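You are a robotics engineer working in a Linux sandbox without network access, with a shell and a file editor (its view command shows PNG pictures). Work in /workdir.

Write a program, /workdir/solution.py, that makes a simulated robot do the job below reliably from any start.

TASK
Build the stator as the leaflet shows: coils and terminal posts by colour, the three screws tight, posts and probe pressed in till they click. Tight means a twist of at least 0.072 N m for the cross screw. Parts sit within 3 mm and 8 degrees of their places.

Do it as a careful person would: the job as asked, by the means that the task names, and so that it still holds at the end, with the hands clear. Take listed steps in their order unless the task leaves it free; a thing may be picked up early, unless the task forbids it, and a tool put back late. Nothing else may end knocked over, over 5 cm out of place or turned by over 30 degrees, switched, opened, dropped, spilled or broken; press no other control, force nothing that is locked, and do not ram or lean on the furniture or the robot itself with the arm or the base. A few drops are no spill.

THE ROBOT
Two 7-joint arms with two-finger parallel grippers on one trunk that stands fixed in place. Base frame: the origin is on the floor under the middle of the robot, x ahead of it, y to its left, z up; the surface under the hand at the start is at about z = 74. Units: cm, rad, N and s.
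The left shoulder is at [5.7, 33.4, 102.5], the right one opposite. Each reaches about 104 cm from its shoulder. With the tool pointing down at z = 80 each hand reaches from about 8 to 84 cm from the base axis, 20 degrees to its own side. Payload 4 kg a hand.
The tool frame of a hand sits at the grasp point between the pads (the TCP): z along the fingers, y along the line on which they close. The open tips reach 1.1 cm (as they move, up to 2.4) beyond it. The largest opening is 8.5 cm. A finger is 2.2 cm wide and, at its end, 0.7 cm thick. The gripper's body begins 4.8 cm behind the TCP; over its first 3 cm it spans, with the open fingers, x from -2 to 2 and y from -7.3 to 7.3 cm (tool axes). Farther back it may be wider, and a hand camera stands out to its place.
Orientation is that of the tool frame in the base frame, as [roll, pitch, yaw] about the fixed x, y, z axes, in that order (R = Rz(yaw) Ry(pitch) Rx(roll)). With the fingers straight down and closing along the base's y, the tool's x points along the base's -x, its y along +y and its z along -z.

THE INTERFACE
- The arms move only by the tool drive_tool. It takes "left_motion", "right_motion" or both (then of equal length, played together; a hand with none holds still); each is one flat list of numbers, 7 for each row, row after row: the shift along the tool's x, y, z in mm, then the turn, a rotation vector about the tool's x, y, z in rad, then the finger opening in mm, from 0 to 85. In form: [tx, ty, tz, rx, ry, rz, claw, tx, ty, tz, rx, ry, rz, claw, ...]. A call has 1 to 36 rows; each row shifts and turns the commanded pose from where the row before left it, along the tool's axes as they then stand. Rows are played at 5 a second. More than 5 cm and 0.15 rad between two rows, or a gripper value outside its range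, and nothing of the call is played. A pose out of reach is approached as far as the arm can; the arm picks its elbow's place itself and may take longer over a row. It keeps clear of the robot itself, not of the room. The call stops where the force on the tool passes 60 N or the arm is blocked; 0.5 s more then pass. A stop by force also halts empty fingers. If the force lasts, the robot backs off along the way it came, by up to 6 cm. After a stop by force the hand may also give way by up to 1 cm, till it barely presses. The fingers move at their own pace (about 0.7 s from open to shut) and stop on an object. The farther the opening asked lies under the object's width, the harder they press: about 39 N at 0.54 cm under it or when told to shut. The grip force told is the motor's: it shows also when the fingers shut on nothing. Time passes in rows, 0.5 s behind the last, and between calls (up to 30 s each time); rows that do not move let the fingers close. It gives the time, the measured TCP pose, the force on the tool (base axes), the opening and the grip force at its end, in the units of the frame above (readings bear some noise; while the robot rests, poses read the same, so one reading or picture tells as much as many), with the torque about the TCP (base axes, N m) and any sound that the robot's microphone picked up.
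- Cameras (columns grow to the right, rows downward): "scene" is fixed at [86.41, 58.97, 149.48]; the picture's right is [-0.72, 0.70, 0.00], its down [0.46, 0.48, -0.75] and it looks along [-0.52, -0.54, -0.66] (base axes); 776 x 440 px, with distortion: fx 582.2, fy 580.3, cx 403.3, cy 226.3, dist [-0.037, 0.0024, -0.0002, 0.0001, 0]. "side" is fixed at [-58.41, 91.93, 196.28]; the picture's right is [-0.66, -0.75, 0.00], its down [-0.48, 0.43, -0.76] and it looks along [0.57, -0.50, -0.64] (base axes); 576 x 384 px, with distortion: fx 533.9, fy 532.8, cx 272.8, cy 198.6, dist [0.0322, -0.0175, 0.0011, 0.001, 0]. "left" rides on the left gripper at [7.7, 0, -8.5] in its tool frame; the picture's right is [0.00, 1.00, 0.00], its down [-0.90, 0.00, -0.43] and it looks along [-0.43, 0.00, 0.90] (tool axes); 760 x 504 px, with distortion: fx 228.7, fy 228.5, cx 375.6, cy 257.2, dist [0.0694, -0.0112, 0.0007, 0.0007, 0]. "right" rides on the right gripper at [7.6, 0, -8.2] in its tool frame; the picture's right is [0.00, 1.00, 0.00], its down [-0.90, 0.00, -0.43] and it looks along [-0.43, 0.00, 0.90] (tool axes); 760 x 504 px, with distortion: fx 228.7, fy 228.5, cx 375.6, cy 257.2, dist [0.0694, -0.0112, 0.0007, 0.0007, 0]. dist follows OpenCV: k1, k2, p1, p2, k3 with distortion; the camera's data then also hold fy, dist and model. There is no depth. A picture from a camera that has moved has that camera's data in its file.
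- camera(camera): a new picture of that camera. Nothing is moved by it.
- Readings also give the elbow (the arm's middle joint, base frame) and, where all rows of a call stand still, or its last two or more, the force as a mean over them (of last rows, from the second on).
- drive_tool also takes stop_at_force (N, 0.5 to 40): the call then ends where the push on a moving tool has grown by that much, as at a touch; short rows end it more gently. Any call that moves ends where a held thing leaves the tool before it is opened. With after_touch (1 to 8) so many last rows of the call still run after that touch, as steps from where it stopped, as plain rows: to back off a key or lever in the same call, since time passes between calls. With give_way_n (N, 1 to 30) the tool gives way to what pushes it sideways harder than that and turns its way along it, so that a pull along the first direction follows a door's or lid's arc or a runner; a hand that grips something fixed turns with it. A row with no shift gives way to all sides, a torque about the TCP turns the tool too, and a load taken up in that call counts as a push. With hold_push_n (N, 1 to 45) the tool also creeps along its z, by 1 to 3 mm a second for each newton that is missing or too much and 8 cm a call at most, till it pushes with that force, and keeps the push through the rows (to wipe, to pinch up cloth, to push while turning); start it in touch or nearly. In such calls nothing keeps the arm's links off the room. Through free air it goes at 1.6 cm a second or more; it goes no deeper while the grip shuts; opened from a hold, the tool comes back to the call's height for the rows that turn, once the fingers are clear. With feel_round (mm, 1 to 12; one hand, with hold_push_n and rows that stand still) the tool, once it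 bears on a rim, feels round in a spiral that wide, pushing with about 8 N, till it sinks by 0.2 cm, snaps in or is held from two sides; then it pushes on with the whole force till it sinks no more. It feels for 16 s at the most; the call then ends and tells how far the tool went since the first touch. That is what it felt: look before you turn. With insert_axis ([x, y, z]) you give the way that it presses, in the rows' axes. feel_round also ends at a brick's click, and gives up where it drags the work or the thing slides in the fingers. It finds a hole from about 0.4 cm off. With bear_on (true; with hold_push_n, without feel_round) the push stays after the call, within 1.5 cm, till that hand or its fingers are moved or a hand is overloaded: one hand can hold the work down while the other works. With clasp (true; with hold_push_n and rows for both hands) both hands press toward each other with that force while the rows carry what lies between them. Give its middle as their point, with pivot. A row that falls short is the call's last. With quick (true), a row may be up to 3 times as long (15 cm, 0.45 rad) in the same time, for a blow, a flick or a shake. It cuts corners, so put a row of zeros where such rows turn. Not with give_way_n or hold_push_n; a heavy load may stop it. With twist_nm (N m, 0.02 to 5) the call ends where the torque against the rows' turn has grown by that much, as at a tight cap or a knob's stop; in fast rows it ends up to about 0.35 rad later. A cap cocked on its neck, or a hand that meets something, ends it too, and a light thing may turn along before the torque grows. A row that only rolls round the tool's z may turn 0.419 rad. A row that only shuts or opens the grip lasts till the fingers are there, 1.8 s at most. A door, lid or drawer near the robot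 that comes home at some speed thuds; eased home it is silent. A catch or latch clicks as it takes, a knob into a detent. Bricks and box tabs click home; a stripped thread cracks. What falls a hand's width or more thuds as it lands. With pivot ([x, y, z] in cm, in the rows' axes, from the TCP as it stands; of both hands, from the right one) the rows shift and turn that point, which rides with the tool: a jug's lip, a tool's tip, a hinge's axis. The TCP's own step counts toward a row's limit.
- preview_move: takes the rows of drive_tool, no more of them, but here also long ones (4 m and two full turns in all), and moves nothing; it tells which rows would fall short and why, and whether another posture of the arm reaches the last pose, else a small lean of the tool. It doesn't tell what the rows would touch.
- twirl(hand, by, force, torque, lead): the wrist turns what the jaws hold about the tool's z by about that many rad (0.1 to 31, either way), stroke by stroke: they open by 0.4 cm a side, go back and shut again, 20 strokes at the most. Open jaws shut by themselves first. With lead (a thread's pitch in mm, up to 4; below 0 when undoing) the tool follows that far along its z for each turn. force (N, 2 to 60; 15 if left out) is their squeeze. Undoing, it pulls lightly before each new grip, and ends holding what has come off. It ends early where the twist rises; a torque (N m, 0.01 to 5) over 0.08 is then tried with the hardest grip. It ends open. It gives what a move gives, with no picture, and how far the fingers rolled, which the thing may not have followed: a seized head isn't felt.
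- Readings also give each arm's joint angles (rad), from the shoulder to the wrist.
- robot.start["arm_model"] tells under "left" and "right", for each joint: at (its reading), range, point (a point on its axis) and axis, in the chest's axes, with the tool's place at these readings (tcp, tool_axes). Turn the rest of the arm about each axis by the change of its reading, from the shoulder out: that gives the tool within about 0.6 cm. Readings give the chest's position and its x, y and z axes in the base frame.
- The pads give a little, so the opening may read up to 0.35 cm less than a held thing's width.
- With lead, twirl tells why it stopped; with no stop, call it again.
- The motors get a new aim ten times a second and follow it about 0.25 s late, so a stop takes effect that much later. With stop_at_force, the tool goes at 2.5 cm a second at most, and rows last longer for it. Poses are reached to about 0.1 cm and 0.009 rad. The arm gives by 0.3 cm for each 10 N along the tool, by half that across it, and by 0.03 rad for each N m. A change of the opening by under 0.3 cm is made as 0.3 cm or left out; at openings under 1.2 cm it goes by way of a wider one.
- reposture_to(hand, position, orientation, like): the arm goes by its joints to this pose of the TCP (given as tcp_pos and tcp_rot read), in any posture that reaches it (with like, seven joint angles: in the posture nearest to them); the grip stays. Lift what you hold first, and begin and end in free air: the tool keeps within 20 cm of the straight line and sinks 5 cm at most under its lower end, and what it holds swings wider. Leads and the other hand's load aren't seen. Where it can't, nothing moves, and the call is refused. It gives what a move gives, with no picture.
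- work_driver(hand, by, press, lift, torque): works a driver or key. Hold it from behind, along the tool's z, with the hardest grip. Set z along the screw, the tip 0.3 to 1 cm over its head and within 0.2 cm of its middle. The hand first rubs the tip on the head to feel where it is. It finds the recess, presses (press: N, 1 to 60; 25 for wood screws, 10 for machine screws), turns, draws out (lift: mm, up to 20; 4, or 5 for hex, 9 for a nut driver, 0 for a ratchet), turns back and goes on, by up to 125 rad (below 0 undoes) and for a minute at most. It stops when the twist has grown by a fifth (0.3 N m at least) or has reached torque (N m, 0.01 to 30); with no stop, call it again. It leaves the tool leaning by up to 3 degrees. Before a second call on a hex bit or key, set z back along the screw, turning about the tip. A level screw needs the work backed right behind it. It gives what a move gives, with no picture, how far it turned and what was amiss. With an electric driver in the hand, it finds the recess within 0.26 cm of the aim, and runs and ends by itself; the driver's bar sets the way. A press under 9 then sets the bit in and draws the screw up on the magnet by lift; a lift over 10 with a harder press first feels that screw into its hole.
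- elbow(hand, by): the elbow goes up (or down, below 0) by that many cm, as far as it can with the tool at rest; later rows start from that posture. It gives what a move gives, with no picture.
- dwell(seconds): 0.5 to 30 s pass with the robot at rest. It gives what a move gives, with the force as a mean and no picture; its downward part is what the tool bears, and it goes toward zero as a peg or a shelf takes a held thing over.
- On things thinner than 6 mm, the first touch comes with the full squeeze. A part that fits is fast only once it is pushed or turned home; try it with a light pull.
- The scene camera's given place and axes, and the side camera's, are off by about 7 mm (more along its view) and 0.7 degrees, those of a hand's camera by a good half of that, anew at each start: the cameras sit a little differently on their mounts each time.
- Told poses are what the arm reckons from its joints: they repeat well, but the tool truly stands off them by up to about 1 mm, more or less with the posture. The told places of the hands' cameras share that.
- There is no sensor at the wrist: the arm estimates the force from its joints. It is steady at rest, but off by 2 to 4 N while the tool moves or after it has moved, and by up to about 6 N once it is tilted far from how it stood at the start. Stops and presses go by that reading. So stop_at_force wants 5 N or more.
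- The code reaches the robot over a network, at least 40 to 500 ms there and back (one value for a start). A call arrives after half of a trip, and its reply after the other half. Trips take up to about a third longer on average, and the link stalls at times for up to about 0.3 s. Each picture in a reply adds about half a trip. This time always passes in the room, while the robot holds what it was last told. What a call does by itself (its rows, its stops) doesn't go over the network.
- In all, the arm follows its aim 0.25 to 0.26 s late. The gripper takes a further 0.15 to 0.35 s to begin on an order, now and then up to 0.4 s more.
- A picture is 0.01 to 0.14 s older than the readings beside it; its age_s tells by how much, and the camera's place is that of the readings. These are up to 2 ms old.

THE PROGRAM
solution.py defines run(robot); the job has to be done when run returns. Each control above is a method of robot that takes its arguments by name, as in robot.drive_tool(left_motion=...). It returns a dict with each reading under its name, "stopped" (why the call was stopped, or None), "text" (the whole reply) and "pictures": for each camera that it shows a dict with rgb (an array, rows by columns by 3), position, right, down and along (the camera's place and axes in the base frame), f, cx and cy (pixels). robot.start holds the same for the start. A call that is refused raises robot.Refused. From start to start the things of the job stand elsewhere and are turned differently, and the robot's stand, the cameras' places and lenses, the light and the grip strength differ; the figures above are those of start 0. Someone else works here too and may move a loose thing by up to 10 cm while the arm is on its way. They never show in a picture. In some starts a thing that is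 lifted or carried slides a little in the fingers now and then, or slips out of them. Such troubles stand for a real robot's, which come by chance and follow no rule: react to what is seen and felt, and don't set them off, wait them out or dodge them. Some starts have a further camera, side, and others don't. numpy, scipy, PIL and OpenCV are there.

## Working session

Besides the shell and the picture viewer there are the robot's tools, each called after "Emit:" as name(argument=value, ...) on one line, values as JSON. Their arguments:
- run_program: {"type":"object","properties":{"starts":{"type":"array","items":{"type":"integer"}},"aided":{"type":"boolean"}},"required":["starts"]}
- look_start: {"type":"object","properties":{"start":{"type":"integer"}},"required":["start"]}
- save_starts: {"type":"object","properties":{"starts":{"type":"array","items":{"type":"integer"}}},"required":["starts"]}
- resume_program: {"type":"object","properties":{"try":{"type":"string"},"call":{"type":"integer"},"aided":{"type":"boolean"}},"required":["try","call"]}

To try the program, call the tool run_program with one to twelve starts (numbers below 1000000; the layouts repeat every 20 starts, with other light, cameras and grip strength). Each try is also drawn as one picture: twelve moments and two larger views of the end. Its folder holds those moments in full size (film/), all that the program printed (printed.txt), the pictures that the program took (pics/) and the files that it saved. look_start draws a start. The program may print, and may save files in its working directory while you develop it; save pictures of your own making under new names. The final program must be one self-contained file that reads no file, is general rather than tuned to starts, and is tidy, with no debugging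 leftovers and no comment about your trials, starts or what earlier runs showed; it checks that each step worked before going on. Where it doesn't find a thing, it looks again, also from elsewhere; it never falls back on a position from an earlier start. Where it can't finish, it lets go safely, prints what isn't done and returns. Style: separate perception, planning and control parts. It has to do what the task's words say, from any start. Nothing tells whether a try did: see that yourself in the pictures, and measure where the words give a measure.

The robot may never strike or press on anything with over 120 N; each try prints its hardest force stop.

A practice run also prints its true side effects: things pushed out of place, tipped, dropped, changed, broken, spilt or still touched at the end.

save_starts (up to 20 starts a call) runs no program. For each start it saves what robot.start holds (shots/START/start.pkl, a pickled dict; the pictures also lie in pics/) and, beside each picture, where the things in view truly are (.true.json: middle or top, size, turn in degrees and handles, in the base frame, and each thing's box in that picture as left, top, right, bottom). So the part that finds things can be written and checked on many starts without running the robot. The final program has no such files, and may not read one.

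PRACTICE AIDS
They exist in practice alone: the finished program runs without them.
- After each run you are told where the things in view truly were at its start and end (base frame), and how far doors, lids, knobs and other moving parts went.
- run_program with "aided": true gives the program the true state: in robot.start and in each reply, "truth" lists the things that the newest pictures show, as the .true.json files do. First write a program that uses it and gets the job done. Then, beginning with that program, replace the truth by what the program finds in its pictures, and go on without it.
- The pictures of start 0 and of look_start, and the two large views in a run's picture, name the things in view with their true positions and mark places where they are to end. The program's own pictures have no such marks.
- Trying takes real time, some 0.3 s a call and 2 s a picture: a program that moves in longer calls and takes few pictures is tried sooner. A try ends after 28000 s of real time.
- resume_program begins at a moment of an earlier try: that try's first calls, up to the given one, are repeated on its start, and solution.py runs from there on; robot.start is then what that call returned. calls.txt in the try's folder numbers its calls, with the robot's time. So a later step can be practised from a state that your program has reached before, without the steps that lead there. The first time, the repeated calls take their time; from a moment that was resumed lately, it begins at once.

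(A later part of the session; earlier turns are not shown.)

```bash
cd /workdir; cat src/40_control.py src/44_handler.py
```

```text
# ======================================================================================
# Control: the arms' moves
# ======================================================================================

class Rig:
    """The robot's two arms, kept up to date with every reply."""

    def __init__(self, robot):
        self.robot, self.clicks, self.clock = robot, 0, robot.start["clock"]
        chest = frame(np.array(robot.start["chest axes"]).T, robot.start["chest position"])
        self.left, self.right = (Arm(self, name, Kinematics(robot.start["arm_model"][name], chest))
                                 for name in ("left", "right"))
        self.arms = (self.left, self.right)
        for arm in self.arms:
            arm.update(robot.start)
            arm.claw = min(arm.gap, WIDEST)

    def call(self, control, **arguments):
        """Uses a control, counts the clicks that are heard, and notices a load that is gone."""
        try:
            reply = getattr(self.robot, control)(**arguments)
        except self.robot.Refused as refusal:
            raise Refusal(str(refusal)) from refusal
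        self.clicks += bool(re.search(r"heard:.*(snap|click)", reply["text"]))
        self.clock = reply.get("clock") or self.clock
        for arm in self.arms:
            arm.update(reply)
        for arm in self.arms:
            slipped = f"({arm.name} hand): the held thing left" in (reply["stopped"] or "")
            if arm.load and (slipped or arm.gap < arm.claw + 0.2):
                thing, arm.load = arm.held, None
                raise Lost(thing)
        return reply


class Arm:
    """One arm: its last readings, the opening last asked of it (claw), its load and its plain moves."""

    def __init__(self, rig, name, kinematics):
        self.rig, self.name, self.kinematics, self.mount = rig, name, kinematics, Mount()
        self.pose = self.joints = self.gap = self.claw = self.load = None

    @property
    def other(self):
        return self.rig.right if self is self.rig.left else self.rig.left

    def update(self, reply):
        def reading(key):
            return np.array(reply[f"{self.name}_{key}"], float)

        if f"{self.name}_tcp_pos" in reply:
            self.pose = frame(Rotation.from_euler("xyz", reading("tcp_rot")).as_matrix(), reading("tcp_pos"))
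            self.joints, self.gap = reading("joint angles"), float(reading("finger_gap"))

    @property
    def held(self):
        """The load, whose own pose is kept in the tool frame, in the base frame."""
        return Thing(self.load.kind, self.pose @ self.load.pose)

    @property
    def holds_head(self):
        return self.load.kind.peg is not None and self.load.pose[2, 2] < -0.8

    def tool_for(self, pose):
        """The tool's pose that brings the load to a pose."""
        return pose @ inverse(self.load.pose)

    def cover(self):
        """Balls that cover the hand and its load, in the tool frame."""
        loads = [place_balls(self.load.pose, self.load.kind.balls)[0]] if self.load else []
        return np.concatenate([hand_balls(self.gap)] + loads)

    def balls(self):
        return np.r_[self.kinematics.column, self.kinematics.links(self.joints)[0],
                     place_balls(self.pose, self.cover())[0]]

    def look(self):
        picture = self.rig.call("camera", camera=self.name)["pictures"][self.name]
        view = View(picture, self.pose, self.gap, self.mount)
        return view.behind(placed(self.other.pose, hand_solids(self.other.gap)))

    def drive(self, poses, claw=None, **options):
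        """Passes through poses, a row for each. Gives the last reply."""
        if claw is not None:
            self.claw = float(np.clip(claw, 0, WIDEST))
        rows = [[*(10 * (inverse(a) @ b)[:3, 3]), *rotation_between(a, b), 10 * self.claw]
                for a, b in zip([self.pose] + poses, poses)]
        for first in range(0, len(rows), 36):
            motion = [float(value) for row in rows[first:first + 36] for value in row]
            reply = self.rig.call("drive_tool", **{self.name + "_motion": motion}, **options)
            if reply["stopped"]:
                break
        return reply

    def glide(self, goal, pace=3.0, claw=None, **options):
        """Goes in a straight line, by at most pace in a row."""
        length, angle = apart(self.pose, goal)
        return self.drive(between(self.pose, goal, int(max(length / pace, angle / 0.12)) + 1), claw, **options)

    def settle(self, goal, tolerance=0.06):
        """Takes out what is left between the tool's pose and a goal in free air."""
        for _ in range(2):
            length, angle = apart(self.pose, goal)
            if length < tolerance and angle < 0.012:
                break
            self.glide(goal, 1.0)

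    def rise(self, height):
        self.glide(raised(self.pose, height), 2.0)

    def touch(self, tool, first, last, up=UP):
        """Feels its way down between two heights over a tool pose, and gives the height where that ends."""
        if not self.glide(shift(*first * up) @ tool, 1.0, stop_at_force=9)["stopped"]:
            self.settle(shift(*first * up) @ tool)
            self.glide(shift(*last * up) @ tool, 0.15, stop_at_force=6)
        return (self.pose - tool)[:3, 3] @ up

    def push(self, force, rows, **options):
        """Bears straight down with a force."""
        return self.drive([self.pose] * rows, hold_push_n=force, insert_axis=(-self.pose[2, :3]).tolist(), **options)

    def grip(self, claw):
        """Moves the fingers alone and gives the opening that they come to."""
        self.drive([self.pose] * 2, claw)
        return self.gap

    def close_on(self, grasp):
        """Grips hard, and tells whether what the fingers found is as wide as expected."""
        doubt = 0.07 + 0.13 * grasp.width + grasp.slack
        if self.grip(grasp.width - doubt - 0.65) < grasp.width - doubt and grasp.reserve:
            note("DEEPER", self.gap)
            self.grip(grasp.width + 0.8)
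            self.glide(self.pose @ shift(z=grasp.reserve + 0.1), 0.15, stop_at_force=6)
            self.grip(grasp.width - doubt - 0.65)
        return abs(self.gap - grasp.width) < doubt

    def hop(self, joints, goal=None, halvings=4):
        """Goes by the joints to a planned posture. A way that is refused is halved, and short bits are driven."""
        goal = self.kinematics.forward(joints)[2][0] if goal is None else goal
        with warnings.catch_warnings():
            warnings.simplefilter("ignore")
            angles = Rotation.from_matrix(goal[:3, :3]).as_euler("xyz")
        try:
            return self.rig.call("reposture_to", hand=self.name, position=goal[:3, 3].tolist(),
                                 orientation=angles.tolist(), like=joints.tolist())
        except Refusal:
            if not halvings or np.abs(joints - self.joints).max() < 0.3:
                return self.glide(goal, stop_at_force=15)
        reply = self.hop((self.joints + joints) / 2, halvings=halvings - 1)
        return reply if reply["stopped"] else self.hop(joints, goal, halvings - 1)


class Mover:
    """Takes the arms about the bench without touching anything."""

    def __init__(self, rig, scene):
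        self.rig, self.scene = rig, scene

    def planner(self, arm, without=None, alone=True):
        """Alone, it plans as if the other arm had made way."""
        balls = arm.other.kinematics.column if alone else arm.other.balls()
        solids = self.scene.solids(without) + self.scene.unseen()
        return Planner(arm.kinematics, arm.joints, Surroundings(self.scene.bench, solids, balls))

    @staticmethod
    def berth(arm):
        return shift(34, 47 * np.sign(arm.kinematics.shoulder[1]), 105) @ frame(DOWN)

    def is_parked(self, arm):
        return np.linalg.norm((arm.pose - self.berth(arm))[:3, 3]) < 6

    def handiest(self, plans):
        """The best of some plans, or None; it takes time to change arms."""
        return cheapest(replace(plan, cost=plan.cost + 0.3 * (not self.is_parked(plan.arm.other)))
                        for plan in plans if plan)

    def park(self, arm):
        pose = self.berth(arm)
        if not self.is_parked(arm):
            poses = [pose @ turn(z=yaw) for yaw in np.arange(8) * np.pi / 4]
            postures, costs = self.planner(arm).postures(poses)
            self.travel(arm, poses[np.argmin(costs)], postures[np.argmin(costs)])

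    def send(self, arm, pose, posture=None):
        """Travels once the other arm has made way."""
        self.park(arm.other)
        self.travel(arm, pose, posture)

    def go_over(self, stance, height):
        if stance is None or not np.isfinite(stance.cost):
            raise Setback("a place is out of reach")
        self.send(stance.arm, raised(stance.tool, height), stance.posture)

    def travel(self, arm, pose, posture=None):
        """Goes to a pose, straight where that is near and clear, else by the joints."""
        planner = self.planner(arm, alone=False)
        if posture is None:
            (posture,), (cost,) = planner.postures([pose])
            if not np.isfinite(cost):
                raise Setback("a place is out of reach")
        near = apart(arm.pose, pose)[0] < 12 and np.abs(posture - arm.joints).max() < 0.5
        for margin in (1.5 if arm.load else 2.5, 0.8, 0.0):
            straight = planner.line_is_clear(arm.pose, pose, arm.cover(), 0.6 * margin)
            route = None if near and straight else planner.route(posture, arm.cover(), margin, self.drop_risk(arm))
            if route is not None:
                for joints in route[:-1]:
                    self.unhindered(arm.hop(joints))
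                self.unhindered(arm.hop(posture, pose))
                break
            if straight:
                self.unhindered(arm.glide(pose))
                break
        if apart(arm.pose, pose)[0] > 1.5:
            raise Setback(f"the {arm.name} arm finds no way")

    def drop_risk(self, arm):
        """For an arm with a load, a function that tells how bad it would be to lose that at some tool poses."""
        return arm.load and (lambda tools: self.scene.risk(tools[:, :3, :3] @ arm.load.middle + tools[:, :3, 3]))

    def over_bare_bench(self, arm, tip, height, costs):
        """Holds a tip, given in the tool frame, at a height over one free spot after another, and yields each.

        Costs is a function that rates spots.
        """
        spots = self.scene.free_spots(5)
        remote = 3 * np.maximum(distance(spots, arm.kinematics.shoulder) - 62, 0)
        for spot in spots[np.argsort(costs(spots) + remote)[:60:12]]:
            stance = plan_poke(arm, self.planner(arm), spot, tip, arm.gap, height)
            if np.isfinite(stance.cost):
                self.go_over(stance, height)
                yield spot

    def skim(self, arm, spots):
        """Takes the load straight and level to the first of some spots that has a clear way."""
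        planner = self.planner(arm, alone=False)
        for spot in spots:
            goal = shift(*(spot - arm.held.middle)[:2]) @ arm.pose
            if planner.line_is_clear(arm.pose, goal, arm.cover(), 1.0):
                self.unhindered(arm.glide(goal))
                break

    @staticmethod
    def unhindered(reply):
        if reply["stopped"]:
            raise Setback("a move was stopped: " + reply["stopped"])


class Handler:
    """Takes things up, passes them from hand to hand and sets them down."""

    def __init__(self, lookout):
        self.lookout, self.mover, self.rig, self.scene = lookout, lookout.mover, lookout.rig, lookout.scene
        self.homes, self.meeting = {}, None

    def plan_transfer(self, things, goals, into=None):
        """The best way to bring one of some things to one of some goals, by either arm, or None."""
        plans = []
        for arm, thing in itertools.product(self.rig.arms, things):
            planner, shoulder = self.mover.planner(arm, thing), arm.kinematics.shoulder
            grasps = perch_grasps if self.scene.is_perched(thing) else any_grasps
            picks = (plan_picks(arm, planner, thing, grasps(thing, shoulder))
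                     or plan_picks(arm, planner, thing, end_grasps(thing, shoulder)))
            plans.append(plan_placing(picks[:12], self.mover.planner(arm, into or thing), goals))
        return self.mover.handiest(plans)

    def spare_poses(self, thing, rest):
        """Poses for a thing on free bench, where both arms reach well and have room."""
        spots = self.scene.free_spots(4)
        reach = np.max([distance(spots, arm.kinematics.shoulder) for arm in self.rig.arms], 0)
        costs = (3 * ramp(np.abs(reach - 52), 6, 30) + ramp(room_from(self.scene.solids(), spots + 4 * UP), 14, 3)
                 + 0.5 * self.scene.risk(spots + HOVER * UP) + 0.01 * distance(spots, thing.middle))
        poses = np.array([upright(*spot, yaw) @ rest for spot in spots[np.argsort(costs)[::3]]
                          for yaw in np.arange(6) * np.pi / 3])
        return poses[self.scene.has_room(thing.kind, poses)][:30]

    def pick(self, plan):
        """Takes a thing up. Gives False, with the hand empty, if it isn't as planned or isn't gripped."""
        arm, thing, grasp = plan.arm, plan.thing, plan.grasp
        planned = thing.pose @ grasp.tool
        arm.grip(grasp.opening)
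        self.mover.send(arm, raised(planned, HOVER), plan.first)
        if not self.lookout.confirm(arm.look(), thing):
            note("NOT THERE", thing.kind.name, thing.middle)
            return False
        if grasp.lengthwise and apart(planned, thing.pose @ grasp.tool)[1] > np.pi / 2:
            thing.pose = about(thing.middle, turn(z=np.pi)) @ thing.pose
        tool = thing.pose @ grasp.tool
        length, angle = apart(planned, tool)
        note("pick", thing.kind.name, arm.name, thing.middle, round(thing.score, 2), np.round([length, angle, grasp.width, grasp.cost], 2), len(thing.tried))
        as_planned = (length < 2 and angle < (0.8 if grasp.lengthwise else 0.3)
                      and plan_picks(arm, self.mover.planner(arm, thing), thing, [grasp]))
        thing.tried += (tool,)
        if not as_planned:
            return False
        self.homes.setdefault(thing.kind, thing.pose)
        if not self.take(arm, thing, grasp):
            return False
        self.scene.take_out(thing)
        arm.rise(HOVER if thing.kind is SCREWDRIVER and self.scene.is_perched(thing) else CARRY)
        return True

    def take(self, arm, thing, grasp):
        """Goes down to a thing from above it and grips it, or else goes up again. Tells which."""
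        tool = thing.pose @ grasp.tool
        arm.glide(raised(tool, HOVER - 1))
        if grasp.low:
            arm.glide(tool @ shift(z=-4.5), 1.5)
            height = arm.touch(tool, 0.8, -0.7, -tool[:3, 2])
            if grasp.sidle and height < 0.35:
                way = unit(tool[:3, 0] * [1, 1, 0]) * np.sign(apply(inverse(grasp.tool), thing.kind.middle)[0])
                arm.glide(shift(*grasp.sidle * way) @ arm.pose, 0.1, stop_at_force=6)
        else:
            if not arm.glide(tool, 1.0, stop_at_force=9)["stopped"]:
                arm.settle(tool)
            height = arm.pose[2, 3] - tool[2, 3]
        offset = (inverse(tool) @ arm.pose)[:3, 3] * [1, 0, not grasp.low]
        gripped = height < 0.35 and arm.close_on(grasp)
        note("gripped", gripped, round(height, 2), arm.gap, arm.force)
        if not gripped:
            arm.grip(grasp.opening)
            arm.glide(tool @ shift(z=-4.5), 1.5)
            arm.glide(raised(tool, HOVER))
            return False
        arm.load = Thing(thing.kind, shift(*-offset) @ inverse(grasp.tool))
        return True

    @staticmethod
    def let_go(arm, play):
        arm.load = None
        arm.grip(arm.gap + play)

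    def put_down(self, arm, poses):
        """Sets the load down on the bench in the best of some poses. Tells whether any is in reach."""
        tools = [arm.tool_for(pose) for pose in poses]
        stance = tools and plan_stance(arm, self.mover.planner(arm), tools, arm.gap + 1, CARRY)
        if not stance or not np.isfinite(stance.cost):
            return False
        self.mover.go_over(stance, CARRY)
        height = arm.touch(stance.tool, 1.2, -0.6)
        note("put down", round(height, 2), arm.held.middle)
        if height > 2.2:
            arm.rise(HOVER - height)
            raise Setback(f"something is in the way of the {arm.load.kind.name}")
        thing, by_head = Thing(arm.load.kind, stance.tool @ arm.load.pose, views=4), arm.holds_head
        self.let_go(arm, 1.1)
        arm.glide(arm.pose @ shift(z=-3), 1.5)
        arm.glide(raised(stance.tool, HOVER))
        if by_head or height > 0.9:
            self.lookout.follow(thing)
        else:
            self.scene.things.append(thing)
        return True

    def set_aside(self, arm):
        """Lays the load down on free bench."""
        if arm.load.kind is SCREWDRIVER and arm.holds_head:
            arm = self.pass_back(arm)
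        for rest in restings(arm.load.kind, arm.holds_head):
            if self.put_down(arm, self.spare_poses(arm.held, rest)):
                return
        raise Setback(f"there is no room for the {arm.load.kind.name}")

    def shed(self, arm):
        """Lowers the load as it is held, if possible over free bench, and lets go. Gives the thing."""
        spots = self.scene.free_spots(5)
        with contextlib.suppress(Refusal):
            self.mover.skim(arm, spots[np.argsort(distance(spots, arm.held.middle))[:60:5]])
        arm.glide(raised(arm.pose, self.scene.bench - arm.pose[2, 3]), 0.5, stop_at_force=6)
        thing = arm.held
        self.let_go(arm, 1.5)
        arm.rise(HOVER)
        return thing

    def move(self, thing, poses):
        """Tries to move a thing to one of some poses on the bench. Tells whether a way for that is known."""
        plan = self.plan_transfer([thing], poses)
        if plan and self.pick(plan) and not self.put_down(plan.arm, poses):
            self.set_aside(plan.arm)
        return plan is not None

    def restage(self, things):
        """Moves one of some things to where both hands can get at it, standing a coil up if that can be done."""
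        def moved(thing):
            rests = restings(thing.kind, thing.kind.peg and thing.stands)
            return any(self.move(thing, self.spare_poses(thing, rest)) for rest in rests)

        if not any(moved(thing) for thing in things):
            thing = things[self.lookout.inspections % len(things)]
            if self.lookout.inspect(thing) and not moved(thing):
                thing.tried = ()
                if not (thing.kind.peg and thing.stands):
                    self.drag(thing)

    def drag(self, thing):
        """Draws a thing that can't be gripped where it lies into the open, with shut fingertips on top of it."""
        balls = place_balls(thing.pose, thing.kind.balls)[0]
        tops = balls[:, :3] + balls[:, 3:] * UP
        top, others = tops[tops[:, 2] > tops[:, 2].max() - 0.1].mean(0), self.scene.solids(thing)
        ways = circle(3.0, 36, 0)
        room = sum(np.minimum(room_from(others, balls[:, :3] + part * ways[:, None]).min(1), 5) for part in (0.4, 1))
        way = ways[np.argmax(room - 0.3 * self.scene.risk(top + ways) - 0.02 * np.linalg.norm(top + ways, axis=1))]
        stances = (self.mover.handiest(plan_poke(arm, self.mover.planner(arm, thing), top + part * way,
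                                                 fingertip(0) * UP, 0, 4, np.arctan2(way[1], way[0]))
                                       for arm in self.rig.arms) for part in (0, 0.15, 0.25))
        stance = next(filter(None, stances), None)
        self.mover.go_over(stance, 4)
        arm = stance.arm
        arm.grip(0)
        height = arm.touch(stance.tool, 1.5, self.scene.bench - top[2] - 0.3)
        if top[2] + height < self.scene.bench + RACK_TOP * self.scene.is_perched(thing) + 0.25:
            self.scene.marks.append(replace(thing))
        else:
            arm.glide(shift(*way - 0.1 * UP) @ arm.pose, 1.0)
        note("dragged", thing.kind.name, thing.middle, round(height, 2), way, arm.pose[:3, 3] - stance.tool[:3, 3], arm.force)
        arm.rise(HOVER)
        self.lookout.inspect(thing)

    def free_hands(self):
        """Draws the hands up out of whatever they were at, and empties them."""
        for arm in self.rig.arms:
            if arm.pose[2, 2] < -0.5 and arm.pose[2, 3] < 103:
                arm.rise(4)
        for arm in self.rig.arms:
            if arm.load:
                self.set_aside(arm)

    def take_by_head(self, kind, holds):
        """Gets a peg into a hand by one of some (arm, head grasp), and gives that arm.

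        A lying peg is stood up by the other hand; one that lies awkwardly is first laid elsewhere.
        """
        if not holds:
            raise Setback(f"no hand reaches the place for the {kind.name}")
        bearable = min(head.cost for _, head in holds) + 3
        for _ in range(8):
            things = self.lookout.find_head(kind)
            options = [(pick, head) for thing in things for arm, head in holds
                       for pick in self.plan_first_grip(thing, arm, head)[:1]]
            plan, head = min(options, key=lambda option: option[0].cost, default=(None, None))
            if not plan or plan.cost > bearable:
                self.restage(things)
                bearable = np.inf
            elif self.pick(plan):
                return plan.arm if plan.thing.stands else self.pass_on(plan.arm, head)
        raise Setback(f"the {kind.name} couldn't be picked up")

    def plan_first_grip(self, thing, arm, head):
        """The picks by which a peg can come into a head grasp of an arm."""
        if self.scene.is_perched(thing):
            return []
        if thing.stands:
            return plan_picks(arm, self.mover.planner(arm, thing), thing, spun(head))
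        grasps = [replace(grasp, cost=grasp.cost + head.cost)
                  for grasp in waist_grasps(thing, arm.other.kinematics.shoulder)]
        return plan_picks(arm.other, self.mover.planner(arm.other, thing), thing, grasps)

    def meeting_spots(self):
        """Places in the air, each with its risk."""
        spots = np.array([(x, y, self.scene.bench + z) for x in (36, 44, 51, 58, 64) for y in (-22, -11, 0, 11, 22)
                          for z in (9, 13.5, 16.5, 21)])
        return np.c_[spots, self.scene.risk(spots)]

    def pass_on(self, giver, head):
        """Stands a peg up and lets the other hand take it by the head. Gives that arm."""
        taker, kind = giver.other, giver.load.kind
        waist = Grasp(inverse(giver.load.pose), giver.gap, giver.gap + 1.4, slack=0.1)
        meeting = self.meeting = plan_meeting(giver, self.mover.planner(giver), taker, self.mover.planner(taker),
                                              kind, waist, head, self.meeting_spots())
        if not meeting:
            raise Setback("the hands find no place to meet")
        self.mover.go_over(meeting.level, 0)
        taker.grip(head.opening)
        self.mover.travel(taker, raised(meeting.above.tool, HOVER), meeting.above.posture)
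        self.hand_over(giver, taker, head, giver.held.pose @ inverse(meeting.pose) @ meeting.above.tool)
        return taker

    def pass_back(self, giver):
        """Undoes the last handover, though the peg may have slid since. Gives the arm that then holds it."""
        taker, meeting = giver.other, self.meeting
        tool = giver.tool_for(meeting.pose)
        tool = raised(tool, max(meeting.above.tool[2, 3] - tool[2, 3], 0))
        self.mover.go_over(replace(meeting.above, tool=tool), HOVER)
        self.mover.unhindered(giver.glide(tool, 1.0, stop_at_force=9))
        giver.settle(tool)
        taker.grip(meeting.waist.opening)
        waiting = meeting.level.tool @ shift(z=-BACK_OFF)
        self.mover.travel(taker, waiting, taker.kinematics.solve(waiting, meeting.level.posture)[0][0])
        self.hand_over(giver, taker, meeting.waist, meeting.level.tool)
        return taker

    def hand_over(self, giver, taker, grasp, tool):
        """The taker, which waits short of a tool pose, goes there and takes the giver's load by a grasp."""
        waiting = taker.pose
        taker.glide(tool @ shift(z=-BACK_OFF), 1.5)
        met = taker.glide(tool, 0.6, stop_at_force=7)["stopped"]
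        if not met:
            taker.settle(tool)
        pose = inverse(taker.pose) @ giver.held.pose
        if apart(taker.pose, tool)[0] > 0.35 or not taker.close_on(grasp):
            note("HANDOVER FAILED", met, taker.gap)
            taker.grip(grasp.opening)
            taker.glide(waiting, 1.5)
            raise Setback("the handover failed")
        note("taker gap", taker.gap, bool(met), taker.force, giver.force)
        pose[1, 3] = 0
        back_off = HOVER if giver.holds_head else BACK_OFF
        taker.load = Thing(giver.load.kind, pose)
        self.let_go(giver, 1.2)
        giver.glide(giver.pose @ shift(z=-back_off), 1.5)
```

```bash
cd /workdir; cat src/24_scene.py
```

```text
@dataclass(eq=False)
class Kind:
    """A sort of thing: how many there are, how it looks and what room it takes, in its own frame.

    Rest is its pose in the frame of its pattern, which lies on the bench. Balls cover it when carried.
    Toppled holds its other looks, for when it has fallen over.
    """
    name: str
    count: int
    pattern: Pattern
    outline: object
    solids: list
    balls: np.ndarray = None
    middle: tuple = (0, 0, 0)
    rest: np.ndarray = None
    peg: Peg = None
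    toppled: tuple = ()

    @property
    def is_small(self):
        return self.peg is not None and self.peg is not DRIVER


def coil_kind(colour):
    fan = rad(np.linspace(-27, 27, 4))
    outline = np.r_[polar(COIL_OUTER + 0.05, fan), polar(COIL_INNER, fan[[3, 0]])]
    kind = Kind(colour + " coil", 2, coil_pattern(colour), coil_outline(colour),
                [solid(outline, 0, COIL_TOP), drum(polar(PIN_CIRCLE, 0), 0.15, 0, PIN_TOP)],
                np.array([(3.4, y, z, 1.5) for y in (-0.8, 0.8) for z in (1.2, 4.0)]), COIL_MIDDLE, np.eye(4))
    kind.toppled = [replace(kind, pattern=toppled_pattern(colour, down), outline=toppled_outline(colour),
                            rest=toppled(down)) for down in rad([0, 119, 180, 241])]
    return kind


def ring_kind():
    solids = [drum(0, RING_OUTER, 0, RING_TOP)] + [drum(ear, 0.8, 0, RING_TOP) for ear in polar(EAR_CIRCLE, EARS)]
    solids += [drum(polar(SOCKET_CIRCLE, angle), 0.76, 0, SOCKET_TOP) for angle in SOCKETS.values()]
    return Kind("ring", 1, ring_pattern(), ring_outline, solids,
                np.c_[circle(5.8, 12, 0.9), np.full(12, 1.1)], rest=np.eye(4))


def peg_kind(peg, count=1, pattern=None, outline=None):
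    balls = [(0, 0, z, radius) for low, high, radius, _ in peg.sections
             for z in np.linspace(low, high, int(high - low) // 2 + 3)[1:-1]]
    return Kind(peg.name, count, pattern or peg_pattern(peg), outline or peg_outline(peg),
                [drum(0, radius, low, high) for low, high, radius, _ in peg.sections],
                np.array(balls), peg.middle, lying(peg), peg)


HOUSING = Kind("housing", 1, housing_pattern(), housing_outline,
               [box((-PLATE_HALF, -PLATE_HALF, 0), (PLATE_HALF, PLATE_HALF, PLATE_TOP)), drum(0, 5.3, 0, RIM_TOP),
                drum(PROBE_HOLE, 0.8, 0, PROBE_HOLE[2])]
               + [drum(ear, 0.7, 0, PILLAR_TOP) for ear in polar(EAR_CIRCLE, EARS)], rest=np.eye(4))
RACK = Kind("rack", 1, rack_pattern(), rack_outline,
            [box((-RACK_LENGTH / 2, -RACK_WIDTH / 2, 0), (RACK_LENGTH / 2, RACK_WIDTH / 2, RACK_TOP)),
             box((-13.9, -RACK_WIDTH / 2, 0), (13.9, RACK_WIDTH / 2, 0.6))], rest=np.eye(4))
LEAFLET = Kind("leaflet", 1, leaflet_pattern(), leaflet_outline,
               placed(turn(x=np.pi / 2), [solid([(-9.7, 0), (9.9, 0), (5.9, 26.8), (5.3, 26.8)], -21.1, 21.1)]))
COILS = {colour: coil_kind(colour) for colour in POCKETS}
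RING = ring_kind()
SCREWS = peg_kind(SCREW, 3)
SCREWDRIVER = peg_kind(DRIVER, 1, driver_pattern(), driver_outline)
TERMINALS = {colour: peg_kind(peg) for colour, peg in POSTS.items()}
SENSOR = peg_kind(PROBE)
BIG_TO_SMALL = [HOUSING, RACK, RING, SCREWDRIVER, *COILS.values(), SENSOR, *TERMINALS.values(), SCREWS]


@dataclass(eq=False)
class Hole:
    """Where a peg goes: the place of its tip, in the frame of ring or housing, and how deep that lies."""
    kind: Kind
    tip: np.ndarray
    depth: float
    in_ring: bool = True


SCREW_HOLES = [Hole(SCREWS, polar(EAR_CIRCLE, angle, -0.3), RING_TOP + 0.3) for angle in EARS]
CLICK_HOLES = [Hole(TERMINALS[colour], polar(SOCKET_CIRCLE, angle, SOCKET_TOP - 0.9), 0.9)
               for colour, angle in SOCKETS.items()] + [Hole(SENSOR, PROBE_HOLE - 2.4 * UP, 2.4, False)]


@dataclass(eq=False)
class Thing:
    """A thing that was seen: how well it matched, from how far and in how many views; and grasps tried in vain.

    Lead sums up by how much better it fitted close views than it would have the other way round.
    """
    kind: Kind
    pose: np.ndarray
    score: float = 1.0
    range: float = 0.0
    views: int = 1
    tried: tuple = ()
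    lead: float = 0.0

    @property
    def middle(self):
        return apply(self.pose, self.kind.middle)

    @property
    def solids(self):
        return placed(self.pose, self.kind.solids)

    @property
    def stands(self):
        return self.pose[2, 2] > 0.8 and self.kind is not SCREWDRIVER

    @property
    def has_like_ends(self):
        return self.kind in TERMINALS.values() and not self.stands

    @property
    def defies_grip(self):
        return self.pose[2, 2] < -0.8 or len(self.tried) > 3


def settled(views, kind, pose):
    """Fits a thing that rests on the bench to views. Thin shafts, like ends and arcs need several beginnings."""
    pivot = shift(*apply(pose, kind.middle))
    poses, spreads = [pose], [0.4, 0.4, 0.04, 0, 0, 0.12]
    if kind is SCREWDRIVER:
        poses = [about(apply(pose, 14 * UP), turn(z=yaw)) @ pose @ shift(z=slide)
                 for yaw in rad([-4, -2, 0, 2, 4]) for slide in (-0.7, 0, 0.6)]
    elif kind is LEAFLET:
        spreads = [0.4, 0.4, 0, 0, 0, 0.01]
    elif kind in TERMINALS.values():
        poses.append(about(pivot[:3, 3], turn(z=np.pi)) @ pose)
    elif kind in COILS.values():
        poses += [pose @ turn(z=yaw) for yaw in rad([-14, -7, 7, 14])]
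    elif kind.middle is COIL_MIDDLE:
        poses = [about(apply(pose, (COIL_MIDDLE[0], 0, COIL_TOP / 2)), turn(z=yaw)) @ pose @ shift(z=slide)
                 for yaw in (0, np.pi) for slide in (-0.5, 0, 0.5)]
        spreads = [0.4, 0.4, 0.1, 0.04, 0.04, 0.12]
    return best_of(fit(views, kind.outline, first, spreads, pivot=pivot) for first in poses)


def weigh_ends(view, old, new):
    """The likelier of a lying post's two poses, with its lead, from a new sighting and all before at that place."""
    pivot = shift(*new.middle)
    ahead, behind = (fit([view], new.kind.outline, about(new.middle, turn(z=yaw)) @ new.pose,
                         [0.4, 0.4, 0.04, 0, 0, 0.12], pivot=pivot) for yaw in (0, np.pi))
    lead = ahead.share - behind.share
    if distance(old.middle, new.middle) < 1:
        lead += old.lead * np.round(old.pose[:3, 2] @ new.pose[:3, 2])
    return (ahead if lead > 0 else behind).pose, abs(lead)


def matches(view, kind, floor, allowed, most, least):
    """Where a kind's pattern shows on a floor: how well each place agrees by colour, and the fit to its edges."""
    return [(match, settled([view], kind, pose @ kind.rest))
            for match, pose in search(view, kind.pattern, floor, allowed, most) if match > least]


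def streaks(view, rack):
    """Where dim streaks as long as a screw show on the rack's top: frames there, with x along each."""
    lengths, top = np.arange(-11.9, 12, 0.1), rack[2, 3] + RACK_TOP
    spots = apply(rack, grid(lengths, np.arange(-1.4, 1.45, 0.1), RACK_TOP + 0.15)).reshape(len(lengths), -1, 3)
    pixels = view.project(spots)
    plain = (view.sees(spots, 0.3) & (np.linalg.norm(spots - view.eye, axis=-1) < 30)
             & (distance(view.on_plane(pixels, top)[..., None, :], apply(rack, RACK_HOLES)).min(-1) > 0.45)
             & (view.shows("bench", pixels) < 0.3))
    if plain.sum() < 300:
        return []
    grey = view.sample(view.image, pixels)[..., 1]
    dim = np.where(plain, 1 - grey / np.percentile(grey[plain], 70), 0)
    count, patches = cv2.connectedComponents((cv2.GaussianBlur(dim, (0, 0), 1.2) > 0.09).astype(np.uint8))
    places = []
    for patch in (patches == k for k in range(1, count)):
        points, weights = spots[patch][:, :2], np.maximum(dim[patch], 1e-3)
        if 12 < weights.sum() < 130 and view.shows("steel", pixels[patch]).mean() > 0.6:
            squares, axes = np.linalg.eigh(np.cov(points.T, aweights=weights))
            if 0.31 < np.sqrt(squares[1]) < 0.8:
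                places.append(upright(*np.average(points, 0, weights), top, np.arctan2(*axes[::-1, 1])))
    return places


def slanted_drivers(view):
    """Poses for the driver at all slants, with its collar and cap on two yellow patches that have dark between."""
    yellow = cv2.morphologyEx((view.material("yellow") * view.clear > 127).astype(np.uint8), cv2.MORPH_OPEN,
                              np.ones((7, 7)))
    collar, cap = (np.mean(section[:2]) for section in DRIVER.sections if section[3] == "yellow")
    for patches in itertools.permutations(cv2.connectedComponentsWithStats(yellow)[3][1:], 2):
        if view.shows("dark", np.linspace(*patches, 9)[3:6]).mean() > 0.7:
            first, last = unit(view.rays(patches))
            for slant in rad(np.arange(-70, 71, 7)):
                axis = np.cos(slant) * unit(last - first) + np.sin(slant) * unit(last + first)
                depth = np.linalg.lstsq(np.c_[-first, last], (cap - collar) * axis, rcond=None)[0][0]
                yield along(axis, view.eye + depth * first - collar * axis)


def best_of(fits):
    return max(fits, key=lambda result: result.share)


def driver_in_air(views, pose):
    return fit(views, driver_outline, pose, [1, 1, 1, 0.1, 0.1, 0], (6, 4, 3, 2, 1.5), pose @ shift(z=14))


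def in_fingers(view, kind, pose):
    """Fits a held part, given and found in the tool frame. It may have slid or tipped between the pads."""
    grip, pose = view.tool @ shift(z=fingertip(view.gap) - 0.5), view.tool @ pose
    found = fit([view], kind.outline, pose, [0.12, 0.05, 0.05, 0.01, 0.02, 0.01], (3, 2, 1.5), grip)
    if found.share < 0.75:
        slides = ((0, 0, 0), (0.4, 0, 0), (-0.4, 0, 0), (0, 0.5, 0), (0, 1.0, 0), (0, 0, 0.15), (0, 0, -0.15))
        slid = best_of(fit([view], kind.outline, grip @ shift(x, 0, z) @ turn(y=tip) @ inverse(grip) @ pose,
                           [0.3, 0.04, 0.3, 0.015, 0.1, 0.015], (6, 4, 3, 2, 1.5), grip) for x, z, tip in slides)
        found = slid if slid.share > found.share + 0.12 else found
    return replace(found, pose=inverse(view.tool) @ found.pose)


def bit_in_view(view, pose):
    """Fits the held driver's end, seen against the bench. It tips about the place where the pads hold it."""
    grip = view.tool @ shift(z=fingertip(view.gap) - 1.2)
    firsts = [grip @ turn(x, y) @ inverse(grip) @ view.tool @ pose
              for x in np.linspace(-0.075, 0.075, 7) for y in np.linspace(-0.12, 0.12, 9)]
    found = best_of(fit([view], bit_outline, first, [0, 0, 0, 0.03, 0.03, 0], (4, 3, 2, 1.5), grip) for first in firsts)
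    return replace(found, pose=inverse(view.tool) @ found.pose)


def in_seat(view, kind, seat):
    """Fits a part that was let go at its seat; it may have stuck higher up."""
    return best_of(fit([view], kind.outline, raised(seat, height), [0.1, 0.1, 0.3, 0.02, 0.02, 0.03],
                       pivot=shift(*apply(seat, kind.middle))) for height in (0, 0.8, 1.6))


def calibrate_colours(views):
    """Sets a camera's white balance so that the bench, which fills most of these views, looks as usual."""
    colours = []
    for view in views:
        spots = grid(np.arange(32, 75), view.eye[1] + np.arange(-30, 31), BENCH)
        colours.append(view.sample(view.rgb, view.project(spots[view.sees(spots, 0.5)])))
    colours = np.concatenate(colours) + 1.0
    gains = np.array(BENCH_COLOUR) / np.median(colours / colours[:, 1:2], 0)
    views[0].mount.gains = np.clip(gains, 0.65, 1.5).astype(np.float32)
    for view in views:
        view.maps.clear()


def calibrate_by_pads(views):
    """Finds where a hand's camera sits from where the finger pads show."""
    sightings = [(view, pads_outline(view.gap), lambda six, v=view: inverse(v.told @ step(six)) @ v.tool, False)
                 for view in views]
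    tries = [refine(sightings, [0.6, 0.6, 1.0, 0, 0, 0], (8, 5, 3, 2, 1.5), (x, y, z, 0, 0, 0))
             for x, y, z in itertools.product((0, -0.45, 0.45), (-0.25, 0.25), (0, -1, 1))]
    views[0].mount.error = max(tries, key=lambda result: result[1])[0]


def calibrate_by_housing(views, housing):
    """Finds how a hand's camera sits and where the housing is, from views at several yaws. Its height is known."""
    mount, sightings = views[0].mount, []
    for view in views:
        def seen(numbers, view=view):
            return inverse(view.told @ step(numbers[:6]))

        sightings += [(view, housing_outline, lambda n, seen=seen: seen(n) @ housing @ step(n[6:]), True),
                      (view, pads_outline(view.gap), lambda n, seen=seen, v=view: seen(n) @ v.tool, False)]
    spreads = [0.6, 0.6, 1.0, 0.01, 0.01, 0.01, 0.5, 0.5, 0.02, 0.003, 0.003, 0.05]
    numbers, share = refine(sightings, spreads, (6, 4, 3, 2, 2, 1.5, 1.5), np.r_[mount.error, np.zeros(6)])
    if share < 0.45:
        raise Setback("the housing doesn't look as it should")
    mount.error = numbers[:6]
    pose = housing @ step(numbers[6:])
    return upright(*pose[:3, 3], yaw_of(pose))


class Scene:
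    """What is known of the bench: loose things, what is fitted into the housing, and marks that look like things.

    Strays are the kinds that have had to be searched for; they may lie in odd places.
    """

    CELLS = np.stack(np.meshgrid(np.arange(10.0, 105), np.arange(-85.0, 86), indexing="ij"), -1)

    def __init__(self):
        self.bench, self.surveyed = BENCH, False
        self.things, self.fitted, self.marks, self.driver_views, self.strays = [], [], [], [], set()
        self.bare = np.zeros(self.CELLS.shape[:2], bool)

    def wanted(self, kind):
        """How many of a kind must still lie about."""
        return kind.count - sum(thing.kind is kind for thing in self.fitted)

    def loose(self, kind):
        """The likeliest things of a kind, as many as are wanted at most."""
        things = [thing for thing in self.things if thing.kind is kind]
        return sorted(things, key=lambda thing: -thing.score - 0.04 * min(thing.views, 4))[:self.wanted(kind)]

    def missing(self):
        return [kind for kind in BIG_TO_SMALL if len(self.loose(kind)) < self.wanted(kind)]

    @property
    def housing(self):
        return self.loose(HOUSING)[0]

    @property
    def ring(self):
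        """The fitted ring, or None."""
        return next((part for part in self.fitted if part.kind is RING), None)

    def seat(self, hole):
        """The pose of a peg in its hole."""
        return self.housing.pose @ (self.ring.pose if hole.in_ring else np.eye(4)) @ shift(*hole.tip)

    def seated(self):
        """The fitted parts, in the base frame."""
        return [Thing(part.kind, self.housing.pose @ part.pose) for part in self.fitted]

    def solids(self, without=None, kinds=(LEAFLET, *BIG_TO_SMALL)):
        """The room that things take; the fitted parts go with the housing."""
        things = [thing for kind in kinds for thing in self.loose(kind) if thing is not without]
        if any(thing.kind is HOUSING for thing in things):
            things += self.seated()
        return [planes for thing in things for planes in thing.solids]

    def unseen(self):
        """Room to keep out of: at first all of the bench, later either side, where other work may stand."""
< truncated lines 319-367 >
...42, 43, 7.0)))))
        scores = agreement(views, LEAFLET.pattern, places, self.bench)
        score, (x, y, yaw) = max((climb(views, LEAFLET.pattern, places[k], self.bench, 1.5)
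                                  for k in np.argsort(-scores)[:6]), key=lambda pair: pair[0])
        if score > 0.5:
            pose = fit(views, leaflet_outline, upright(x, y, self.bench, yaw), [1, 1, 0, 0, 0, 0.05], (8, 5, 3, 2)).pose
            self.things = [thing for thing in self.things if thing.kind is not LEAFLET]
            self.things.append(Thing(LEAFLET, pose, score))

    def sight(self, view, kind, centre=None, within=np.inf):
        """The things of a kind that a view shows on the bench, but not on or behind bigger things."""
        bigger = BIG_TO_SMALL[:BIG_TO_SMALL.index(kind)] + [LEAFLET]
        if not kind.is_small:
            bigger = [other for other in bigger if other is not RACK]
        others = self.solids(kinds=bigger) if kind is not HOUSING else []

        def allowed(spots, slack=0.5 if kind is SCREWS else 0.15):
            near = np.flatnonzero((distance(spots, view.eye) < 1.5 * (view.eye[2] - self.bench))
                                  & (distance(spots, spots if centre is None else centre) < within))
            near = near[(self.on_bench(spots[near], 2 + kind.pattern.size / 2) > 0.3) & (self.inland(spots[near]) > 1)]
            return near[~crosses(others, view.eye, spots[near], slack)]

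        def over_plate(spots):
            near = np.flatnonzero(distance(spots, self.housing.middle) < 16)
            return near[~crosses(others, view.eye, spots[near], 0.1)]

        found = matches(view, kind, self.bench, allowed, 2 * self.wanted(kind) + 1, 0.28)
        if kind is SCREWDRIVER and self.surveyed:
            found += matches(view, kind, self.bench + PLATE_TOP, over_plate, 1, 0.62)
        things = [Thing(kind, fitted.pose, (match + fitted.share) / 2) for match, fitted in found]
        things += [Thing(kind, fitted.pose, match * (0.15 + fitted.share)) for guise in kind.toppled if self.surveyed
                   for match, fitted in matches(view, guise, self.bench, allowed, 2, 0.6)]
        things = [thing for thing in things if thing.score > (0.7 if kind is SCREWS else 0.54)]
        if kind is SCREWS and self.surveyed:
            for odd in self.screws_by_walls(view, allowed) + self.upended_screws(view, allowed):
                things += [odd] * all(distance(odd.middle, thing.middle) > 1.6 for thing in things)
        perched = []
        if kind.peg and kind in self.strays:
            perched = self.propped_driver(view) if kind is SCREWDRIVER else self.on_rack(view, kind)
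        things = [thing for thing in things + perched if room_from(others, thing.middle) > 0.1
                  and not any(mark.kind is kind and distance(mark.middle, thing.middle) < 0.7 for mark in self.marks)]
        if kind is SCREWS and things:
            shafts = self.shafts(view)
            things = [thing for thing in things if not any(self.lines_up(view, thing.middle, line) for line in shafts)]
        if kind.is_small and self.loose(RACK):
            things += [thing for thing in self.in_rack(view, kind)
                       if all(distance(thing.middle, other.middle) > 0.4 + kind.peg.length / 2 for other in perched)]
        for thing in things:
            thing.range = np.linalg.norm(thing.middle - view.eye)
        return [thing for thing in things if centre is None or distance(thing.middle, centre) < within]

    def screws_by_walls(self, view, allowed):
        """Screws that lie against housing, rack or leaflet, with bare bench on one side only."""
        walls = [planes for kind in (HOUSING, RACK, LEAFLET) for thing in self.loose(kind) for planes in thing.solids]
        walled = view.against(walls)

        def beside(spots):
            near = allowed(spots, 0.05)
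            return near[(room_from(walls, spots[near]) < 1.5) & (np.linalg.norm(spots[near] - view.eye, axis=1) < 33)]

        def stands_out(pose):
            around = [[(x, side * y, 0.3) for x, y in ((-1.7, 0.15), (1.7, 0.15), (0, 0.9))] for side in (-1, 1)]
            return view.shows("bench", view.project(apply(pose, around))).min(1).max() > 0.5

        fits = [settled([walled], SCREWS, pose @ SCREWS.rest)
                for match, pose in search(walled, SCREWS.pattern, self.bench, beside, 2)
                if match > 0.84 and stands_out(pose)]
        return [Thing(SCREWS, found.pose, 0.4 + 0.4 * found.share) for found in fits if found.share > 0.5]

    def upended_screws(self, view, allowed):
        return [Thing(SCREWS, pose @ shift(z=SCREW.length) @ turn(x=np.pi), 0.7 * match)
                for match, pose in search(view, upended_pattern(), self.bench, allowed, 5) if match > 0.94]

    def shafts(self, view):
        """Points along the steel shafts of driver and probe, which look much like screws and may have been moved."""
        pegs = self.loose(SCREWDRIVER)
        for kind in (SCREWDRIVER, SENSOR) if self.surveyed else ():
            pegs += [peg for peg in self.sight(view, kind) if peg.score > 0.7]
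        return [apply(peg.pose, np.arange(-1, peg.kind.peg.length / 2 + 0.8, 0.5)[:, None] * UP) for peg in pegs]

    @staticmethod
    def lines_up(view, point, others):
        """Whether a view shows a point next to one of some others."""
        return distance(view.on_plane(view.project(others), point[2]), point).min() < 1.2

    def on_rack(self, view, kind):
        """The pegs of a kind that lie on top of the rack."""
        if not self.loose(RACK):
            return []
        rack = self.loose(RACK)[0]
        if kind is SCREWS:
            found = settled([view], RACK, rack.pose)
            others = self.solids(kinds=(SCREWDRIVER, SENSOR, *TERMINALS.values(), *COILS.values()))
            return [Thing(kind, place @ kind.rest, 0.72) for place in streaks(view.behind(others), found.pose)
                    if found.share > 0.5 and room_from(others, place[:3, 3] + 0.5 * UP) > 0.9]
        found = matches(view.against(rack.solids), kind, rack.pose[2, 3] + RACK_TOP,
                        lambda spots: room_from(rack.solids, spots - 1.5 * UP) < 1.5, 1, 0.7)
        return [Thing(kind, fitted.pose, (match + fitted.share) / 2) for match, fitted in found if fitted.share > 0.55
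                and room_from(rack.solids, apply(fitted.pose, kind.middle) - 1.5 * UP) < 0.3]

    def propped_driver(self, view):
        """The driver, if it leans or lies on something. The last view that showed it there helps to tell its depth."""
        props = self.solids(kinds=(HOUSING, RACK, LEAFLET))

        def is_borne(pose, slack):
            balls = place_balls(pose, SCREWDRIVER.balls)[0]
            return (balls[:, 2].min() > self.bench - slack
                    and (room_from(props, balls[:, :3]) - balls[:, 3]).min() < slack)

        known = [driver.pose for driver in self.loose(SCREWDRIVER)]
        fits = [driver_in_air([view], pose) for pose in (*slanted_drivers(view), *known) if is_borne(pose, 2.5)]
        fits = [found for found in fits if found.share > 0.53 and is_borne(found.pose, 3.5)
                and view.sees(apply(found.pose, np.arange(8, 20)[:, None] * UP)).mean() > 0.9]
        if not fits:
            return []
        found = best_of(fits)
        both = best_of(driver_in_air([view, *self.driver_views], pose) for pose in (found.pose, *known))
        pose = both.pose if both.share > 0.45 else found.pose
        thing = Thing(SCREWDRIVER, along(pose[:3, 2], pose[:3, 3], -UP), 0.35 + 0.65 * found.share)
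        if not (is_borne(pose, 1.6) and self.is_perched(thing)):
            return []
        self.driver_views = [view]
        return [thing]

    def is_perched(self, thing):
        """Whether a peg lies on top of the rack, or the driver has an end up in the air."""
        if thing.kind is SCREWDRIVER:
            return apply(thing.pose, [0 * UP, DRIVER.length * UP])[:, 2].max() > self.bench + 3.3
        return thing.kind.is_small and not thing.stands and thing.middle[2] > self.bench + RACK_TOP

    def in_rack(self, view, kind):
        """The pegs of a kind that stand in the rack. A screw shows by hiding its hole."""
        holes = apply(self.loose(RACK)[0].pose, RACK_HOLES)
        ways = holes - view.eye
        seen = view.sees(holes, 0.5) & (np.linalg.norm(ways, axis=1) < np.minimum(50, -1.4 * ways[:, 2]))
        if kind is SCREWS:
            seen &= ~crosses(self.solids(kinds=(SENSOR, *TERMINALS.values())), view.eye, holes, 0.4)
            grey = view.image.min(2)
            dots = view.sample(grey, view.project(holes[:, None] + grid(*[np.linspace(-0.2, 0.2, 5)] * 2, 0)))
            white = np.median(view.sample(grey, view.project(holes[:, None] + circle(1.1, 8, 0))), 1)
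            depth = (1 - dots.min(1) / white) * np.linalg.norm(ways, axis=1)
            seen &= white > 140
            usual = np.percentile(depth[seen], 65) if seen.sum() >= 3 else 0
            scores = 0.9 - 0.55 * depth / usual if usual > 6 else np.zeros(len(holes))
        else:
            low, high, radius, colour = max(kind.peg.sections, key=lambda section: section[1] - section[0]
                                            if section[3] != "steel" else 0)
            body = np.concatenate([circle(0.8 * radius, 8, RACK_FLOOR - RACK_TOP + z)
                                   for z in np.linspace(low, high, 5)[1:-1]])
            share = {name: view.shows(name, view.project(holes[:, None] + body)).mean(1)
                     for name in (colour, "red", "blue")}
            scores = 0.9 * ramp(share[colour], 0, 0.3)
            if colour == "yellow":
                scores *= ramp(share["red"] + share["blue"], 0.15, 0.05)
        return [Thing(kind, shift(*hole[:2], self.bench + RACK_FLOOR), score)
                for hole, score in zip(holes[seen], scores[seen]) if score > 0.55]

    def merge(self, new):
        """Adds a sighting; of two at one place, the nearer and better one counts."""
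        for old in self.things:
            if old.kind is new.kind and distance(old.middle, new.middle) < 0.5 + 0.6 * new.kind.pattern.size:
                old.views += 1
                if new.score - 0.004 * new.range > old.score - 0.004 * old.range and not old.lead:
                    old.pose, old.score, old.range = new.pose, new.score, new.range
                return
        self.things.append(new)

    def take_out(self, thing):
        """Forgets a thing that has been taken up. With the last of a kind go all that only looked like it."""
        last = self.wanted(thing.kind) == 1
        self.things = [other for other in self.things if other is not thing and not (last and other.kind is thing.kind)]

    def take_in(self, views, kinds):
        """Looks for kinds of things in views."""
        for view in views:
            self.note_bench(view)
        for kind in (kind for kind in BIG_TO_SMALL if kind in kinds and self.wanted(kind)):
            for view in views:
                for thing in self.sight(view, kind):
                    self.merge(thing)
            if kind in (HOUSING, RACK):
                for thing in self.loose(kind):
                    thing.pose = fit(views, kind.outline, thing.pose, [0.5, 0.5, 0, 0, 0, 0.05], (4, 3, 2)).pose

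    def check(self, view, thing):
        """Finds a thing again in a close view; it may have been moved. Forgets it if it isn't there."""
        for other in self.loose(RACK) + self.loose(SCREWDRIVER) + self.loose(LEAFLET):
            if other is not thing and room_from(other.solids, thing.middle) < 6:
                found = settled([view], other.kind, other.pose)
                other.pose = found.pose if found.share > 0.5 else other.pose
        rivals = [other.middle for other in self.loose(thing.kind) if other is not thing]
        found = [new for new in self.sight(view, thing.kind, thing.middle, 15)
                 if all(distance(new.middle, rival) > 1.5 for rival in rivals)]
        if not found:
            self.things.remove(thing)
            return False
        best = max(found, key=lambda new: new.score - 0.01 * distance(new.middle, thing.middle))
        if best.has_like_ends:
            best.pose, thing.lead = weigh_ends(view, thing, best)
        thing.pose, thing.score, thing.range, thing.views = best.pose, best.score, best.range, 4
        self.things = [other for other in self.things if other is thing or other.kind is not thing.kind
                       or distance(other.middle, thing.middle) > 1.5]
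        return True

    def check_housing(self, view):
        """Corrects the poses of housing and ring by a close view. Tells whether the housing is where it was."""
        before = self.housing.pose
        found = there = self.fit_stator(view, before)
        if there.share < 0.45:
            places = search(view, self.stator_pattern(), self.bench,
                            lambda spots: distance(spots, before[:3, 3]) < 25, 3)
            found = best_of([there] + [self.fit_stator(view, pose) for _, pose in places])
        if found.share > 0.45:
            self.housing.pose = found.pose
            if self.ring:
                ring = fit([view.behind(self.hiding())], ring_outline, found.pose @ self.ring.pose,
                           [0.1, 0.1, 0, 0, 0, 0.02], (3, 2, 1.5))
                self.ring.pose = inverse(found.pose) @ ring.pose if ring.share > 0.5 else self.ring.pose
        return there.share > 0.3 and np.less(apart(before, self.housing.pose), (1.0, 0.15)).all()

    def stator_pattern(self):
        """The looks of the housing as far as it is built: empty, with the coils' caps, or under the ring."""
        if not self.fitted:
            return HOUSING.pattern
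        if self.ring:
            return replace(RING.pattern, anchors=apply(self.ring.pose, RING.pattern.anchors),
                           marks=RING.pattern.placed(self.ring.pose))
        caps = [mark for coil in self.fitted for mark in coil.kind.pattern.placed(coil.pose)[:3]]
        anchors = np.concatenate([apply(coil.pose, coil.kind.pattern.anchors) for coil in self.fitted[:2]])
        return Pattern(self.fitted[0].kind.pattern.anchor, anchors, caps + HOUSING.pattern.marks[:5], 72)

    def hiding(self):
        """The solids of the fitted parts that hide some of housing and ring."""
        return [planes for part in self.seated() if part.kind is not RING for planes in part.solids]

    def fit_stator(self, view, pose):
        """Fits the housing, as far as it is built."""
        def with_ring(eye):
            ring = self.ring.pose
            return joined([plate_outline(eye), ring_outline(apply(inverse(ring), eye)).moved(ring)])

        hiding = placed(pose @ inverse(self.housing.pose), self.hiding())
        return fit([view.behind(hiding)], with_ring if self.ring else housing_outline, pose,
                   [0.3, 0.3, 0.06, 0, 0, 0.03])
```

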